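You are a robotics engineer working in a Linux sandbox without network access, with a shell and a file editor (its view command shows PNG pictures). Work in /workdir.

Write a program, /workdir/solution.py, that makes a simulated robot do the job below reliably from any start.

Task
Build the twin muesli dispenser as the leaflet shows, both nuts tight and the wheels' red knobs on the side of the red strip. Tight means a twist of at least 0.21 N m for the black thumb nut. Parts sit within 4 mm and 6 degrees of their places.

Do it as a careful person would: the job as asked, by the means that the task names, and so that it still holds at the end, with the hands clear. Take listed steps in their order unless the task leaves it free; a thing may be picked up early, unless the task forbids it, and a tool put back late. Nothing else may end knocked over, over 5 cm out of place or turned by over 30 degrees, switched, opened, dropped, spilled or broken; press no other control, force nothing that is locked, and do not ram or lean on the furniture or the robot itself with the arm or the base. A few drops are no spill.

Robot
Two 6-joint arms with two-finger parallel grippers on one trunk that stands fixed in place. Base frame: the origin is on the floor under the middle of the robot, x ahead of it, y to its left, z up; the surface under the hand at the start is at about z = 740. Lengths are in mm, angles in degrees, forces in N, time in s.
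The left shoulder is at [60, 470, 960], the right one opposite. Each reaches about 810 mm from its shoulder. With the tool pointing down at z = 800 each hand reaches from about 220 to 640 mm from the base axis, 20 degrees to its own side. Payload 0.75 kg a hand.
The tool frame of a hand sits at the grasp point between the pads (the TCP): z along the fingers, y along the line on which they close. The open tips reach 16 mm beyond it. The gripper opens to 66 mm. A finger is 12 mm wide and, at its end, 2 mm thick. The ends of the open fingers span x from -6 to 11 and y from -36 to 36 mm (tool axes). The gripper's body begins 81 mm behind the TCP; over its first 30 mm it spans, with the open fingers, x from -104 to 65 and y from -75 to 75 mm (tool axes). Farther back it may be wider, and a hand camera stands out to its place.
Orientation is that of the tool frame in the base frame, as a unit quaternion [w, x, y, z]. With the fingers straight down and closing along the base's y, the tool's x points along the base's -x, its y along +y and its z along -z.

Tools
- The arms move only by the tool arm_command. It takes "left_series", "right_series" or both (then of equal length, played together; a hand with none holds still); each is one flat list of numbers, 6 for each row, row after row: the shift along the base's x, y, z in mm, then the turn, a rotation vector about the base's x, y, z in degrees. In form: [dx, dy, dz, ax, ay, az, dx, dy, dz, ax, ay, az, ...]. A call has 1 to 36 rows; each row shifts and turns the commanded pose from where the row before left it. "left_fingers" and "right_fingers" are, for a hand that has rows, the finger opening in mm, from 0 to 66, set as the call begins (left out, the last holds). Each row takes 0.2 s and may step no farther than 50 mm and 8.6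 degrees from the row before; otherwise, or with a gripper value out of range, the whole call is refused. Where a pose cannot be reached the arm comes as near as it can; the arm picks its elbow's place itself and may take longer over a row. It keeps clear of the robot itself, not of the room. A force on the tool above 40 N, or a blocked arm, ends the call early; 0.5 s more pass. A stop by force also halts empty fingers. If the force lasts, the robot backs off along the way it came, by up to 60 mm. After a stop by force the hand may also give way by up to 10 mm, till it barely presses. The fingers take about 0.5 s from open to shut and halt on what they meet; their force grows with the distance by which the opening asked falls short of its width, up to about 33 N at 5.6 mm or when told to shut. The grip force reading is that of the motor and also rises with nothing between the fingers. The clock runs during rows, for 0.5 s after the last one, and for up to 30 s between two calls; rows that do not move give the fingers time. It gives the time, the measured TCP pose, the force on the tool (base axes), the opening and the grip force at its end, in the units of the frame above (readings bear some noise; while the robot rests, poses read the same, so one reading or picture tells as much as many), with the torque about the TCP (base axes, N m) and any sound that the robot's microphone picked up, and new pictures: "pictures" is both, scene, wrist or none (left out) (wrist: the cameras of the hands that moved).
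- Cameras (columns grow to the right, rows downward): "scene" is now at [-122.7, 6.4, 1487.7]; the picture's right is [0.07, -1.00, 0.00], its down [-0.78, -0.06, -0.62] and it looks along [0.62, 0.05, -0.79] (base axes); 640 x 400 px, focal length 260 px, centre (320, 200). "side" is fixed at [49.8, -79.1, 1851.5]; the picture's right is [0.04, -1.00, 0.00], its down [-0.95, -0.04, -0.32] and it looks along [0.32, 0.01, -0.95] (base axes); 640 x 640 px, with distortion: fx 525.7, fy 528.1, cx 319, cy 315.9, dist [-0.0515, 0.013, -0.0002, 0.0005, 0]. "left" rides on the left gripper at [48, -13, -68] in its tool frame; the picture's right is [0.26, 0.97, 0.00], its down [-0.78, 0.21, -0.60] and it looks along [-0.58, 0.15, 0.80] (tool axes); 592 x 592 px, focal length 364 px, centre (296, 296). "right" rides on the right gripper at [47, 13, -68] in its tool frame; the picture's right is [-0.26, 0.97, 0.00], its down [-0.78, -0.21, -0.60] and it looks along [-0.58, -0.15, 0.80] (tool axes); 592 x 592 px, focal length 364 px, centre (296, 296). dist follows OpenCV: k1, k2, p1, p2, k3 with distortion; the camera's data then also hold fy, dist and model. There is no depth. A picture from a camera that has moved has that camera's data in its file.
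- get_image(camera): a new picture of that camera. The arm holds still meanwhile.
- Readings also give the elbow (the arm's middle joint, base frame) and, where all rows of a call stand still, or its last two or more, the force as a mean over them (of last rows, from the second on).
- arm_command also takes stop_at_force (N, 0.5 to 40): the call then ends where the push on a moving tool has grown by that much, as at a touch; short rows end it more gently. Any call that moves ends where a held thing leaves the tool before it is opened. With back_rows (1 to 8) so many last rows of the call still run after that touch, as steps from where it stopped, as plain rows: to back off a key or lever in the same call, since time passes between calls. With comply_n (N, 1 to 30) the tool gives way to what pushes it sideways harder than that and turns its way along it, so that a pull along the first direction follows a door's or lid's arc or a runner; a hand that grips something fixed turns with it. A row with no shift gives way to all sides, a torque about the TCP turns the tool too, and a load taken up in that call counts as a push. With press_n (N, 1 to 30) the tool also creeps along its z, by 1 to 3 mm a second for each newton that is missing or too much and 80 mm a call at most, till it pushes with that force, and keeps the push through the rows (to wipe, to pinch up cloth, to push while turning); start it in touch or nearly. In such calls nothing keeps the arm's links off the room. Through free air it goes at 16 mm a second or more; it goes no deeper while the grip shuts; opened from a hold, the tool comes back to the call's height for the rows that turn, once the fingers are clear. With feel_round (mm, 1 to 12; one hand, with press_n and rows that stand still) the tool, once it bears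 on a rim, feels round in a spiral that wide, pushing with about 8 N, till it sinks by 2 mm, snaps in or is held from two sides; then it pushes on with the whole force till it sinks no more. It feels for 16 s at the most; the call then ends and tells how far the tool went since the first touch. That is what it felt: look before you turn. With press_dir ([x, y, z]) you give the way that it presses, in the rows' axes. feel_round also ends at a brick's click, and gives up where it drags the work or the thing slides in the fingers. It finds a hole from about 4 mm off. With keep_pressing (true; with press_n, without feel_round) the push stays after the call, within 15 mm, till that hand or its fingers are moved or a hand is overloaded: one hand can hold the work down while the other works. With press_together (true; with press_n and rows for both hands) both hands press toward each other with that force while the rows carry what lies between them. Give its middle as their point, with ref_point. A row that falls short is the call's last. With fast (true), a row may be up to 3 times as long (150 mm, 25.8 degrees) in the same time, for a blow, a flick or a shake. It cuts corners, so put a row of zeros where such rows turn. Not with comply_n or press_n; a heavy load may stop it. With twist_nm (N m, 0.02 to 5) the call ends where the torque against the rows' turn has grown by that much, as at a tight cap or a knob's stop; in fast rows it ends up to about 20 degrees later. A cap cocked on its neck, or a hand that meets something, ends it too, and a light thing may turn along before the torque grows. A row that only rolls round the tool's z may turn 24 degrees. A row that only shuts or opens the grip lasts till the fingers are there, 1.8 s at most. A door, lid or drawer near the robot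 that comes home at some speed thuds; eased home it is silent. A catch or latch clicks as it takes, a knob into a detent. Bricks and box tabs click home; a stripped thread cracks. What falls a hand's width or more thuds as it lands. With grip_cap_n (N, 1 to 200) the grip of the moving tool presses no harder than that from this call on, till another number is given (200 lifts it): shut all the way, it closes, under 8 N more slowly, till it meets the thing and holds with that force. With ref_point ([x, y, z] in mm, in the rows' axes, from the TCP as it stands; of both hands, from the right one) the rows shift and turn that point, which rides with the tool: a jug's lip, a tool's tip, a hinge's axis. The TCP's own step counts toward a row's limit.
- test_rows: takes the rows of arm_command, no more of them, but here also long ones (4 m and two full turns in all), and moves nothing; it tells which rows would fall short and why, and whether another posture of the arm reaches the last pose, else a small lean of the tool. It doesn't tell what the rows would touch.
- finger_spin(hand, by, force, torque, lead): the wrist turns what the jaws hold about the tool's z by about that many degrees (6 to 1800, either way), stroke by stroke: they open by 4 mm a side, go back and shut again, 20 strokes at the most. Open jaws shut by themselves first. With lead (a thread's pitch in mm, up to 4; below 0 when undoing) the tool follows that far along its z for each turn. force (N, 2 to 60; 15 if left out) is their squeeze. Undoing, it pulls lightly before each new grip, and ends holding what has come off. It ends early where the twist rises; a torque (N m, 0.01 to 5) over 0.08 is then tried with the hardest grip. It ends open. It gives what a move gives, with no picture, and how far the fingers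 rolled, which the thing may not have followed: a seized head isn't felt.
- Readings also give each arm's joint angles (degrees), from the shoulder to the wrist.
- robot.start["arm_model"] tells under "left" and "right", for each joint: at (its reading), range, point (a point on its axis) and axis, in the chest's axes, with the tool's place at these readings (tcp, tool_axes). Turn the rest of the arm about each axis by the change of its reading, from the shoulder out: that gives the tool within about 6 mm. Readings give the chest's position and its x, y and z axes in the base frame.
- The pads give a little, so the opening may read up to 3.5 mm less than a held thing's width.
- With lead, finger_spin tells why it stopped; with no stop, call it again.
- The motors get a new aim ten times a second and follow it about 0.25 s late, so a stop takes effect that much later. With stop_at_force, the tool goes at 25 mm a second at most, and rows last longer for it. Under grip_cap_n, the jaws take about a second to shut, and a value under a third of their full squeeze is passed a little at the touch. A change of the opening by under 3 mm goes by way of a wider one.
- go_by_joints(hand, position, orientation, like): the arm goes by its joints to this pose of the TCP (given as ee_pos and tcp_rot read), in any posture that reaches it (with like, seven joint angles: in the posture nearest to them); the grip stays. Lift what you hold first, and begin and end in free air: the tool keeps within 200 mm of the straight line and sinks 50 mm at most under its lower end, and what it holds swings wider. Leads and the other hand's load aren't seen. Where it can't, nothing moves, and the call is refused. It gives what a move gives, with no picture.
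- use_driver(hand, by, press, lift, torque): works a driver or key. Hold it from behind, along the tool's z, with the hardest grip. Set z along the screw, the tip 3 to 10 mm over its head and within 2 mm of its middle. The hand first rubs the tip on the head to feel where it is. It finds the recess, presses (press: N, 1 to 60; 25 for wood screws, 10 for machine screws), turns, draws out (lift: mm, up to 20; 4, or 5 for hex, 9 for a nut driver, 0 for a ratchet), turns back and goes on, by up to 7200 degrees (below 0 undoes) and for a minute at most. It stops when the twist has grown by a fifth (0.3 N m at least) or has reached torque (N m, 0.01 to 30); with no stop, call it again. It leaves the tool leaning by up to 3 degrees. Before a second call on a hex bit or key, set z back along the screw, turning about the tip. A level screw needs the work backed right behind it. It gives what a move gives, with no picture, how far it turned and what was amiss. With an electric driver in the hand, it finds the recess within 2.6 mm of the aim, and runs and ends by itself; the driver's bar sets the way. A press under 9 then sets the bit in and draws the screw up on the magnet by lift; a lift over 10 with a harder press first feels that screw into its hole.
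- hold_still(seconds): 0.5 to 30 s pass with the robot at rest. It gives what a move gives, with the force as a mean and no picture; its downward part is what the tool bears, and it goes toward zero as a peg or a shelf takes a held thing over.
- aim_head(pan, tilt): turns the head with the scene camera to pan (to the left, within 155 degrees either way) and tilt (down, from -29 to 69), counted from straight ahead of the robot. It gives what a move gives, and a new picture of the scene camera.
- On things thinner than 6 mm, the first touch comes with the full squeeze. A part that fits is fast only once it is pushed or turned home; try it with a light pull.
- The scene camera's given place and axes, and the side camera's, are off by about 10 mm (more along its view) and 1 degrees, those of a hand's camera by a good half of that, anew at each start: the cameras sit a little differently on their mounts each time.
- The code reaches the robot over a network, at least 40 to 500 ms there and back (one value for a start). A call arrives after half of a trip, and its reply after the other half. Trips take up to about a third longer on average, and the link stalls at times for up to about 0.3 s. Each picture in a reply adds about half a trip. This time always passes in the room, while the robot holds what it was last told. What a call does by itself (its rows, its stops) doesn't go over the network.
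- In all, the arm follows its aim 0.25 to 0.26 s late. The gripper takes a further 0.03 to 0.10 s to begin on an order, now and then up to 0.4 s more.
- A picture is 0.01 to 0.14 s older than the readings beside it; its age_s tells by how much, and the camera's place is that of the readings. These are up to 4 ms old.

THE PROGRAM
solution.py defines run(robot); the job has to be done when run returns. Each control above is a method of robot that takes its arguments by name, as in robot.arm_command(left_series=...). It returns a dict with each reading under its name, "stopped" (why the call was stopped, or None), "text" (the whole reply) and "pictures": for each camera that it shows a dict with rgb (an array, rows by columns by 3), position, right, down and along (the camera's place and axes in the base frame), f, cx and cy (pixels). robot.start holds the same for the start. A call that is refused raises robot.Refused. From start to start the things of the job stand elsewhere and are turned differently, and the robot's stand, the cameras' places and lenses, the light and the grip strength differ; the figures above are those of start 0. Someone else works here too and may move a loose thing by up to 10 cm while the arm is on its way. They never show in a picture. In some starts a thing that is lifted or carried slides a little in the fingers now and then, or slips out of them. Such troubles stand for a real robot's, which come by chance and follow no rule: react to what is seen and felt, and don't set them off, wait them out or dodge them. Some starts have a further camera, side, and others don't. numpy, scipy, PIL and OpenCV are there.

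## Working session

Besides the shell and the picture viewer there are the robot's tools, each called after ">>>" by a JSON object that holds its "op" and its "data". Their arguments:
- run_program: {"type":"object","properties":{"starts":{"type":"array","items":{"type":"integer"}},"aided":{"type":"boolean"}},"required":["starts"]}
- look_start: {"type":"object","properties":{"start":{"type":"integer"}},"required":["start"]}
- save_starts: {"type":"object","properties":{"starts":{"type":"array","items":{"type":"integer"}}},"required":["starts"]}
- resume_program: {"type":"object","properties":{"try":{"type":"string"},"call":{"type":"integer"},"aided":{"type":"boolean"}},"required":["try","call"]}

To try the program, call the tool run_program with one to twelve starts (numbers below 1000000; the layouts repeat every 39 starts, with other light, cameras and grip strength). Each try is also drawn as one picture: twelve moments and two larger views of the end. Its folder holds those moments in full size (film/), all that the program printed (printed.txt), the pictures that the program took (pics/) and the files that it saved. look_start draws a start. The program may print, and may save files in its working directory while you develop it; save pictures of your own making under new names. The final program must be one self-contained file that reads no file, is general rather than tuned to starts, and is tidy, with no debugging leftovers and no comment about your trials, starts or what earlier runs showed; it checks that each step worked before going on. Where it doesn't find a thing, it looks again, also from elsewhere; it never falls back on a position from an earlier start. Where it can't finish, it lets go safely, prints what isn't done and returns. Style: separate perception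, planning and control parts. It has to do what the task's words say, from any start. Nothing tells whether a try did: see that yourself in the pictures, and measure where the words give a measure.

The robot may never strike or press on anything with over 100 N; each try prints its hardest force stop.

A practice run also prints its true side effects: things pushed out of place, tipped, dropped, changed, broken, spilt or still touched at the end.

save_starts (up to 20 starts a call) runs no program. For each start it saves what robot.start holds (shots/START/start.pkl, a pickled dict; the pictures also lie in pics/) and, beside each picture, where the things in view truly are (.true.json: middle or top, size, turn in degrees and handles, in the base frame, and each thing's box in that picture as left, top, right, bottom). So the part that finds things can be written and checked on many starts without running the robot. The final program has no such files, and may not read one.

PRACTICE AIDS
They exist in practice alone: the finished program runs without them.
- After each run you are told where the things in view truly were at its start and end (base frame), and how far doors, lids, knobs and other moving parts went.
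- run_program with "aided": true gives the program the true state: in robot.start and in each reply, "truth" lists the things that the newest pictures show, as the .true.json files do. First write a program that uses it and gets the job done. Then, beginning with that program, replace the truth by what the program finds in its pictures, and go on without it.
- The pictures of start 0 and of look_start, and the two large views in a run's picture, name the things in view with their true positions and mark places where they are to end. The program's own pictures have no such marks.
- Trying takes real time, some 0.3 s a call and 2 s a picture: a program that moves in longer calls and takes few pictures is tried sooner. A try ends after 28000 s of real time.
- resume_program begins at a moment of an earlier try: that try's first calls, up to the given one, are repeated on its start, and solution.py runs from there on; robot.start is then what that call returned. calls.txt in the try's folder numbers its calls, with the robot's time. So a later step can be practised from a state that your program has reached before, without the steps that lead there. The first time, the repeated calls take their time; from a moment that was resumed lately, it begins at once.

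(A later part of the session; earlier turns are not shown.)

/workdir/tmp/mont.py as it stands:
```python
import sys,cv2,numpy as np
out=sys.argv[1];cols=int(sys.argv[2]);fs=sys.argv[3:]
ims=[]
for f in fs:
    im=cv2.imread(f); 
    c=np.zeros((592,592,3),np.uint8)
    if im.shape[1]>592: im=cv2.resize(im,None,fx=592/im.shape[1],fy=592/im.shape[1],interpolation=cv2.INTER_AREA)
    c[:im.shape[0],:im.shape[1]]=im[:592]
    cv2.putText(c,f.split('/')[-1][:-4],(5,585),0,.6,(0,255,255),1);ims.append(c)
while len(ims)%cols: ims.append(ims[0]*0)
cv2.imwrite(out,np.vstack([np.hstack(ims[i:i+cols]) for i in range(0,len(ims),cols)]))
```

```bash
cd /workdir/runs/005_start0; grep -E "^(park|leaflet|over|chamber|nut|lid|base|yoke|fingers|hopper|wheel|pillar|rod|down|push|UNREA| )" printed.txt | cut -c1-230; ls pics/*.png | xargs -n1 basename | tr '\n' ' '
```

```text
park right t 2.1 cmd [ 300. -450. 1050.] err [1.1 2.4 0.5] [ 0.2  0.3 -0.1] F [4.1, 0.1, 2.9] None dq [ 0.44  0.63 -0.63  0.2   0.41  0.44] open 66.0 0.0
park left t 5.5 cmd [ 300.  450. 1050.] err [ 2.2 -0.4  5.2] [-0.8  0.6 -0.2] F [3.8, -0.5, 1.5] None dq [-0.66  0.83 -1.73  0.9   1.41 -0.86] open 66.0 0.0
UNREACHABLE leaflet [ 600.   20. 1060.]
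leaflet right t 9.3 cmd [ 600. -120. 1060.] err [-3.3 -1.6 -6.2] [-0.4  0.7  0.3] F [-7.9, -5.6, -1.3] None dq [-0.07 -0.39  1.48  0.51 -0.24 -0.54] open 66.0 0.1
leaflet right t 11.1 cmd [ 600. -120.  990.] err [-2.4 -1.4 -0.8] [0.1 0.1 0.2] F [1.9, 0.8, 2.5] None dq [-0.07 -0.49  1.01  0.26 -0.5  -0.2 ] open 66.0 0.1
UNREACHABLE leaflet [600.  20. 990.]
 right t 14.1 cmd [ 400. -300. 1000.] err [ 2.2  0.1 -3.7] [-0.1  0.3  0.5] F [5.7, 2.9, 0.9] None dq [-0.17  0.87 -0.37  0.1  -0.1  -0.57] open 66.0 0.0
over right t 16.6 cmd [ 475.  -185.3  960. ] err [-1.3  0.3  2.4] [0.3 0.2 0.1] F [1.3, 1.4, 2.7] None dq [-0.05 -0.24 -0.17  0.6   0.41 -0.4 ] open 66.0 0.0
chamber right t 18.6 cmd [ 475.  -185.3  835. ] err [-1.1  1.3  2.9] [0.5 0.2 0.3] F [-0.1, 0.1, 2.9] None dq [-0.05 -0.34  0.    1.9   0.24 -2.  ] open 66.0 0.1
over right t 20.8 cmd [ 475.  -185.3  960. ] err [ -2.9  -0.3 -16. ] [-0.6  1.8  0.4] F [-0.3, 0.5, -3.9] None dq [-0.05  1.46  0.53  1.1  -0.19 -1.1 ] open 66.0 0.0
over right t 23.4 cmd [ 542.2 -342.1  960. ] err [-3.  -0.7 -3.2] [-0.2  0.2  0.3] F [-6.4, -2.2, -1.4] None dq [ 0.11 -0.2   0.93 -0.1  -0.51 -0.07] open 66.0 0.1
nut right t 25.5 cmd [ 542.2 -342.1  790. ] err [-2.8 -0.8  3.7] [-0.1 -0.5 -0.1] F [2.2, -0.3, 2.3] None dq [ 0.21 -0.83  1.   -1.28 -0.31  1.35] open 66.0 0.1
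over right t 27.9 cmd [ 542.2 -342.1  960. ] err [ -4.5  -0.1 -14.5] [-0.7  1.4  0.5] F [1.5, 0.5, -3.2] None dq [ 0.21  0.9   1.33 -0.2  -0.61 -0.17] open 66.0 0.1
over right t 30.1 cmd [ 418.1 -367.1  960. ] err [-1.7  1.6 -3.5] [0.2 0.7 0.3] F [5.6, 1.9, 0.0] None dq [ 0.07  0.54 -0.08  0.6   0.23 -0.5 ] open 66.0 0.1
lid right t 32.3 cmd [ 418.1 -367.1  800. ] err [-2.3  1.3  3.2] [ 0.5 -0.2  0.4] F [1.0, -0.2, 2.0] None dq [ 0.07 -0.74  0.55  4.6  -0.11 -4.8 ] open 66.0 0.1
over right t 34.7 cmd [ 418.1 -367.1  960. ] err [-4.4 -0.1 -7. ] [0.1 1.1 0.3] F [-0.2, 0.0, -4.5] None dq [-0.13  0.44  0.72  0.9   0.03 -0.9 ] open 66.0 0.0
base right t 37.2 cmd [ 400. -180.  900.] err [-2.2 -1.4 -1.2] [-0.   0.6 -0.2] F [-4.7, -3.5, -0.7] None dq [-0.16 -0.03  0.3   0.49  0.19 -0.19] open 66.0 0.1
base right t 39.7 cmd [411. -90. 900.] err [-2.8 -2.1 -2.5] [ 0.3  1.5 -0.2] F [-6.0, -6.6, -0.3] None dq [-0.37  0.06  0.52  1.2   0.22 -0.67] open 66.0 0.1
base right t 43.7 cmd [400. -60. 870.] err [-2.6 -5.3 -2.1] [-0.5  0.   0.2] F [-4.3, -5.0, 1.2] None dq [-0.03 -0.75  1.74 -0.3  -0.59 -0.23] open 66.0 0.0
base right t 45.7 cmd [400. -60. 960.] err [ -1.6  -4.  -18.5] [-1.6  0.9  0.1] F [0.8, 0.1, -3.5] None dq [-0.03  0.81  2.18 -0.3  -1.19 -0.23] open 66.0 0.0
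yoke right t 48.2 cmd [ 270. -120.  850.] err [ 0.  -3.9 -5.3] [-1.1  0.2  0. ] F [3.6, 6.1, -1.9] None dq [-0.14  0.71  0.09 -0.5   0.29  0.16] open 66.0 0.1
yoke right t 52.3 cmd [ 270. -100.  850.] err [ 0.3 -6.3 -0.4] [ 0.   0.6 -0.2] F [-1.6, -5.1, 0.6] None dq [-0.72 -0.58  1.09  0.7  -0.11 -0.92] open 66.0 0.0
yoke right t 55.5 cmd [270. -60. 800.] err [-1.1 -6.4  0.1] [-0.3  0.1 -0.2] F [-2.5, -6.1, 1.4] None dq [-0.28 -0.77  1.45 -0.1  -0.48 -0.08] open 66.0 0.0
yoke right t 57.9 cmd [270. -60. 960.] err [ -0.3  -4.9 -14.1] [-1.5  0.7 -0.2] F [0.2, -0.2, -2.8] None dq [-0.18  0.82  1.39  0.   -0.71 -0.08] open 66.0 0.1
park right t 61.7 cmd [ 300. -450. 1050.] err [3.7 0.8 1.6] [ 0.3 -0.3  0.2] F [4.8, 0.5, 1.2] None dq [-0.16  0.63 -0.83  0.3   0.01 -0.36] open 66.0 0.1
fingers right t 64.8 cmd [ 300. -450. 1050.] err [-0.5  0.1  2.4] [0.2 0.1 0.4] F [2.2, -0.5, 2.8] None dq [-0.64 -0.07 -0.6   1.44  0.53 -1.73] open 50.2 0.1
fingers right t 67.0 cmd [ 300. -450. 1050.] err [-0.3  0.2  2.1] [ 0.2 -0.2  0.2] F [2.2, -0.4, 2.5] None dq [-0.14 -0.17 -0.4   0.44  0.23 -0.53] open 35.2 0.0
fingers right t 69.2 cmd [ 300. -450. 1050.] err [-0.9  1.2  1. ] [0.1 0.1 0.7] F [1.3, 2.3, 0.6] None dq [-0.54 -0.17 -0.3   1.54  0.33 -2.03] open 20.2 0.0
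fingers right t 71.2 cmd [ 300. -450. 1050.] err [-1.   0.4  1.7] [ 0.1 -0.1  0.6] F [1.7, 1.5, 2.1] None dq [-0.54 -0.27 -0.3   1.44  0.23 -1.83] open 7.8 0.0
fingers right t 73.2 cmd [ 300. -450. 1050.] err [-0.8  0.1  2.1] [ 0.1 -0.3  0.4] F [1.8, 0.8, 3.0] None dq [-0.54 -0.37 -0.2   1.24  0.03 -1.63] open 0.4 25.6
fingers right t 75.6 cmd [ 300. -450. 1050.] err [-0.9  0.   1.9] [ 0.1 -0.3  0.4] F [0.7, -0.2, 0.5] None dq [-0.54 -0.37 -0.2   1.24  0.03 -1.63] open 66.2 0.2
park right t 78.5 cmd [ 300. -450. 1050.] err [-1.7 -0.4  0.2] [ 0.3 -0.1  0.2] F [-3.2, 0.4, -3.3] None dq [-0.36 -0.37  0.17  0.4   0.11 -0.66] open 66.2 0.0
over left t 80.9 cmd [455.5 391.4 960. ] err [-1.4  3.7  6.9] [-1.1  0.2 -0.2] F [0.0, 1.6, 3.1] None dq [-1.25 -0.89 -0.43  2.7   1.42 -2.9 ] open 66.0 0.1
hopper left t 83.1 cmd [455.5 391.4 810. ] err [-1.9  0.9  8.7] [-1.1  0.2 -0.2] F [0.1, 1.2, 3.5] None dq [ -0.85  -1.77   0.26  16.6    1.61 -17.  ] open 66.0 0.1
over left t 85.5 cmd [455.5 391.4 960. ] err [-5.8  0.1 -3.6] [-0.6  1.5 -0.5] F [1.5, 0.9, -2.3] None dq [-0.55 -0.09  0.27  2.2   1.22 -2.2 ] open 66.0 0.0
over left t 87.5 cmd [484.2 350.8 960. ] err [-5.   2.1  2.8] [-0.4  0.2 -0.4] F [-4.2, 2.0, -0.6] None dq [-0.32 -1.15  0.73  1.49  0.01 -1.89] open 66.0 0.0
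hopper left t 89.4 cmd [484.2 350.8 830. ] err [-1.7  0.1  8.5] [-0.6 -0.4 -0.2] F [-0.2, -0.2, 2.6] None dq [-0.22 -1.65  0.55  1.88 -0.4  -2.07] open 66.0 0.0
over left t 91.6 cmd [484.2 350.8 960. ] err [-2.6  1.8 -6.5] [ 0.2  1.  -0.5] F [1.7, 0.0, -3.1] None dq [-0.42  0.35  0.53  1.09 -0.29 -1.59] open 66.0 0.1
over left t 93.8 cmd [479.  267.2 960. ] err [-2.   3.6  1.8] [-0.9  0.7 -0.2] F [-4.6, 2.7, -1.3] None dq [-0.93 -0.58  0.33  2.5   0.64 -2.5 ] open 66.0 0.2
wheel left t 96.0 cmd [479.  267.2 800. ] err [-1.4  1.   7.2] [-0.8  0.4 -0.3] F [1.1, 0.8, 2.4] None dq [-0.53 -1.24  0.17  7.3   1.18 -7.4 ] open 66.0 0.0
over left t 98.4 cmd [479.  267.2 960. ] err [-3.7  2.4 -9.3] [-0.1  2.  -0.4] F [0.8, 0.3, -3.9] None dq [-0.63  0.72  0.33  2.2   0.74 -2.2 ] open 66.0 0.1
over left t 101.1 cmd [544.1 326.7 960. ] err [-4.1  2.   2.6] [-0.5  1.9 -0.2] F [-7.0, 0.4, -1.2] None dq [-0.46  0.3  -0.86  0.43  2.39  0.3 ] open 66.0 0.0
wheel left t 103.3 cmd [544.1 326.7 800. ] err [-1.   3.4  6. ] [-0.7  1.4 -0.6] F [0.2, 1.4, 1.8] None dq [-0.66  0.1  -1.31 -0.08  2.88  0.03] open 66.0 0.1
over left t 105.7 cmd [544.1 326.7 960. ] err [ -3.1   1.3 -10.4] [-0.8  3.2 -0.5] F [1.6, 0.2, -2.6] None dq [-0.56  2.1  -1.26  0.93  2.59 -0.3 ] open 66.0 0.0
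over left t 108.2 cmd [528.1 116.2 960. ] err [-4.2  1.1 -1.6] [-0.2  1.4 -0.9] F [-5.6, 3.4, 0.0] None dq [-0.39 -0.1   0.22  2.    0.97 -2.  ] open 66.0 0.0
nut left t 110.4 cmd [528.1 116.2 790. ] err [-2.2 -1.2  4.7] [-0.7  0.7 -0.7] F [0.7, 0.0, 1.6] None dq [-0.29 -0.54 -0.05  3.2   0.89 -3.4 ] open 66.0 0.0
over left t 112.8 cmd [528.1 116.2 960. ] err [ -4.    1.8 -16. ] [ 0.5  2.4 -0.7] F [2.4, -2.3, -2.7] None dq [-0.39  1.2   0.42  1.9   0.57 -1.7 ] open 66.0 0.0
over left t 114.8 cmd [526.9  -5.1 960. ] err [-3.7  0.5 -3.2] [-0.2  1.1 -0.6] F [-6.5, 7.9, -0.7] None dq [-0.2  -0.27  1.01  1.6  -0.04 -1.2 ] open 66.0 0.1
pillar left t 116.7 cmd [526.9  -5.1 830. ] err [-3.3  1.3  0.1] [-0.3  0.7 -0.7] F [-2.3, 1.1, 1.6] None dq [-0.2  -0.54  0.95  2.1  -0.11 -2.1 ] open 66.0 0.0
over left t 118.9 cmd [526.9  -5.1 960. ] err [ -2.7   1.8 -23.2] [ 1.1  2.3 -0.6] F [0.2, -0.5, -3.1] None dq [-0.3   1.53  0.91  1.6  -0.04 -1.4 ] open 66.0 0.1
over left t 121.5 cmd [363.6 137.3 960. ] err [ 0.1  0.5 -5. ] [ 0.2  1.4 -0.4] F [4.6, -4.6, 0.1] None dq [-0.62  0.84 -0.48  2.1   0.84 -2.1 ] open 66.0 0.0
rod left t 123.2 cmd [363.6 137.3 870. ] err [-0.5 -0.8  5.7] [-0.7  0.4 -0.8] F [-0.4, -0.9, 2.7] None dq [-0.52 -0.6  -0.37  3.9   0.98 -4.3 ] open 66.0 0.1
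over left t 125.2 cmd [363.6 137.3 960. ] err [-2.1  2.1 -9.7] [ 0.5  1.8 -0.6] F [0.3, 0.3, -4.1] None dq [-0.62  0.94  0.32  2.4   0.34 -2.6 ] open 66.0 0.1
over left t 127.6 cmd [330.  324.5 960. ] err [-1.4  0.7  3.2] [-0.5  1.6 -0.6] F [5.0, -2.2, -0.6] None dq [-0.87  0.57 -1.27  0.11  2.72 -0.29] open 66.0 0.1
chamber left t 129.7 cmd [330.  324.5 830. ] err [-0.9 -0.9  9.1] [-0.9  1.  -0.9] F [0.4, -0.1, 3.2] None dq [-0.67 -1.27 -0.98 -3.65  3.1   3.23] open 66.0 0.1
over left t 131.9 cmd [330.  324.5 960. ] err [-2.9  0.6  0.9] [-0.7  2.2 -0.4] F [0.3, 0.0, -3.9] None dq [-0.87  0.77 -0.87  0.61  2.82 -0.29] open 66.0 0.1
 left t 134.2 cmd [380. 140. 900.] err [-3.2  2.1  3.5] [-0.9  0.9 -0.1] F [-4.3, 4.7, -0.2] None dq [-0.48 -0.67  0.5   1.4   0.37 -1.18] open 0.0 26.0
 left t 136.4 cmd [380. 140. 775.] err [-1.  -0.1  7.5] [-1.1  0.6  0.1] F [0.1, -1.1, 3.3] None dq [-0.48 -1.01  0.24  1.5   0.58 -1.38] open 0.0 25.7
down left t 138.8 cmd [380. 140. 750.] err [-1.8  0.6  8.6] [-1.1  0.6  0.1] F [0.4, -0.8, 2.9] None dq [-0.38 -1.41  0.7   1.6   0.41 -1.48] open 0.0 26.3
push left t 141.5 cmd [380. 100. 750.] err [ 2.2 36.8  8.8] [ 0.4  1.3 -0.1] F [-0.4, 0.9, 4.5] stopped in row 6 (left hand): the force on the tool passed its limit at 40 N (the readings are from after the stop); the commanded pos
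000_left.png 000_right.png 000_scene.png 000_side.png 004_right.png 005_right.png 010_right.png 014_right.png 018_right.png 020_right.png 022_right.png 023_right.png 025_right.png 026_right.png 027_right.png 029_right.png 030_right.png 033_right.png 035_right.png 036_right.png 037_right.png 039_right.png 040_right.png 044_left.png 048_left.png 052_left.png 056_left.png 060_left.png 064_left.png 068_left.png 071_left.png 074_left.png 075_left.png 076_left.png 078_left.png 078_scene.png 079_left.png 079_scene.png 
```

```bash
cd /workdir/runs/005_start0/pics; python3 /workdir/tmp/mont.py /workdir/tmp/a.png 3 010_right.png 014_right.png 018_right.png 020_right.png 022_right.png 023_right.png 025_right.png 026_right.png 027_right.png;  python3 /workdir/tmp/mont.py /workdir/tmp/b.png 3 044_left.png 048_left.png 052_left.png 056_left.png 060_left.png 064_left.png 068_left.png 071_left.png 078_left.png; python3 -c "
import cv2,numpy as np
a=cv2.imread('004_right.png')[::-1,::-1];b=cv2.imread('005_right.png')[::-1,::-1]
cv2.imwrite('/workdir/tmp/c.png',cv2.resize(np.hstack([a,b]),None,fx=1.5,fy=1.5,interpolation=cv2.INTER_CUBIC))"
```

```text
(no output)
```

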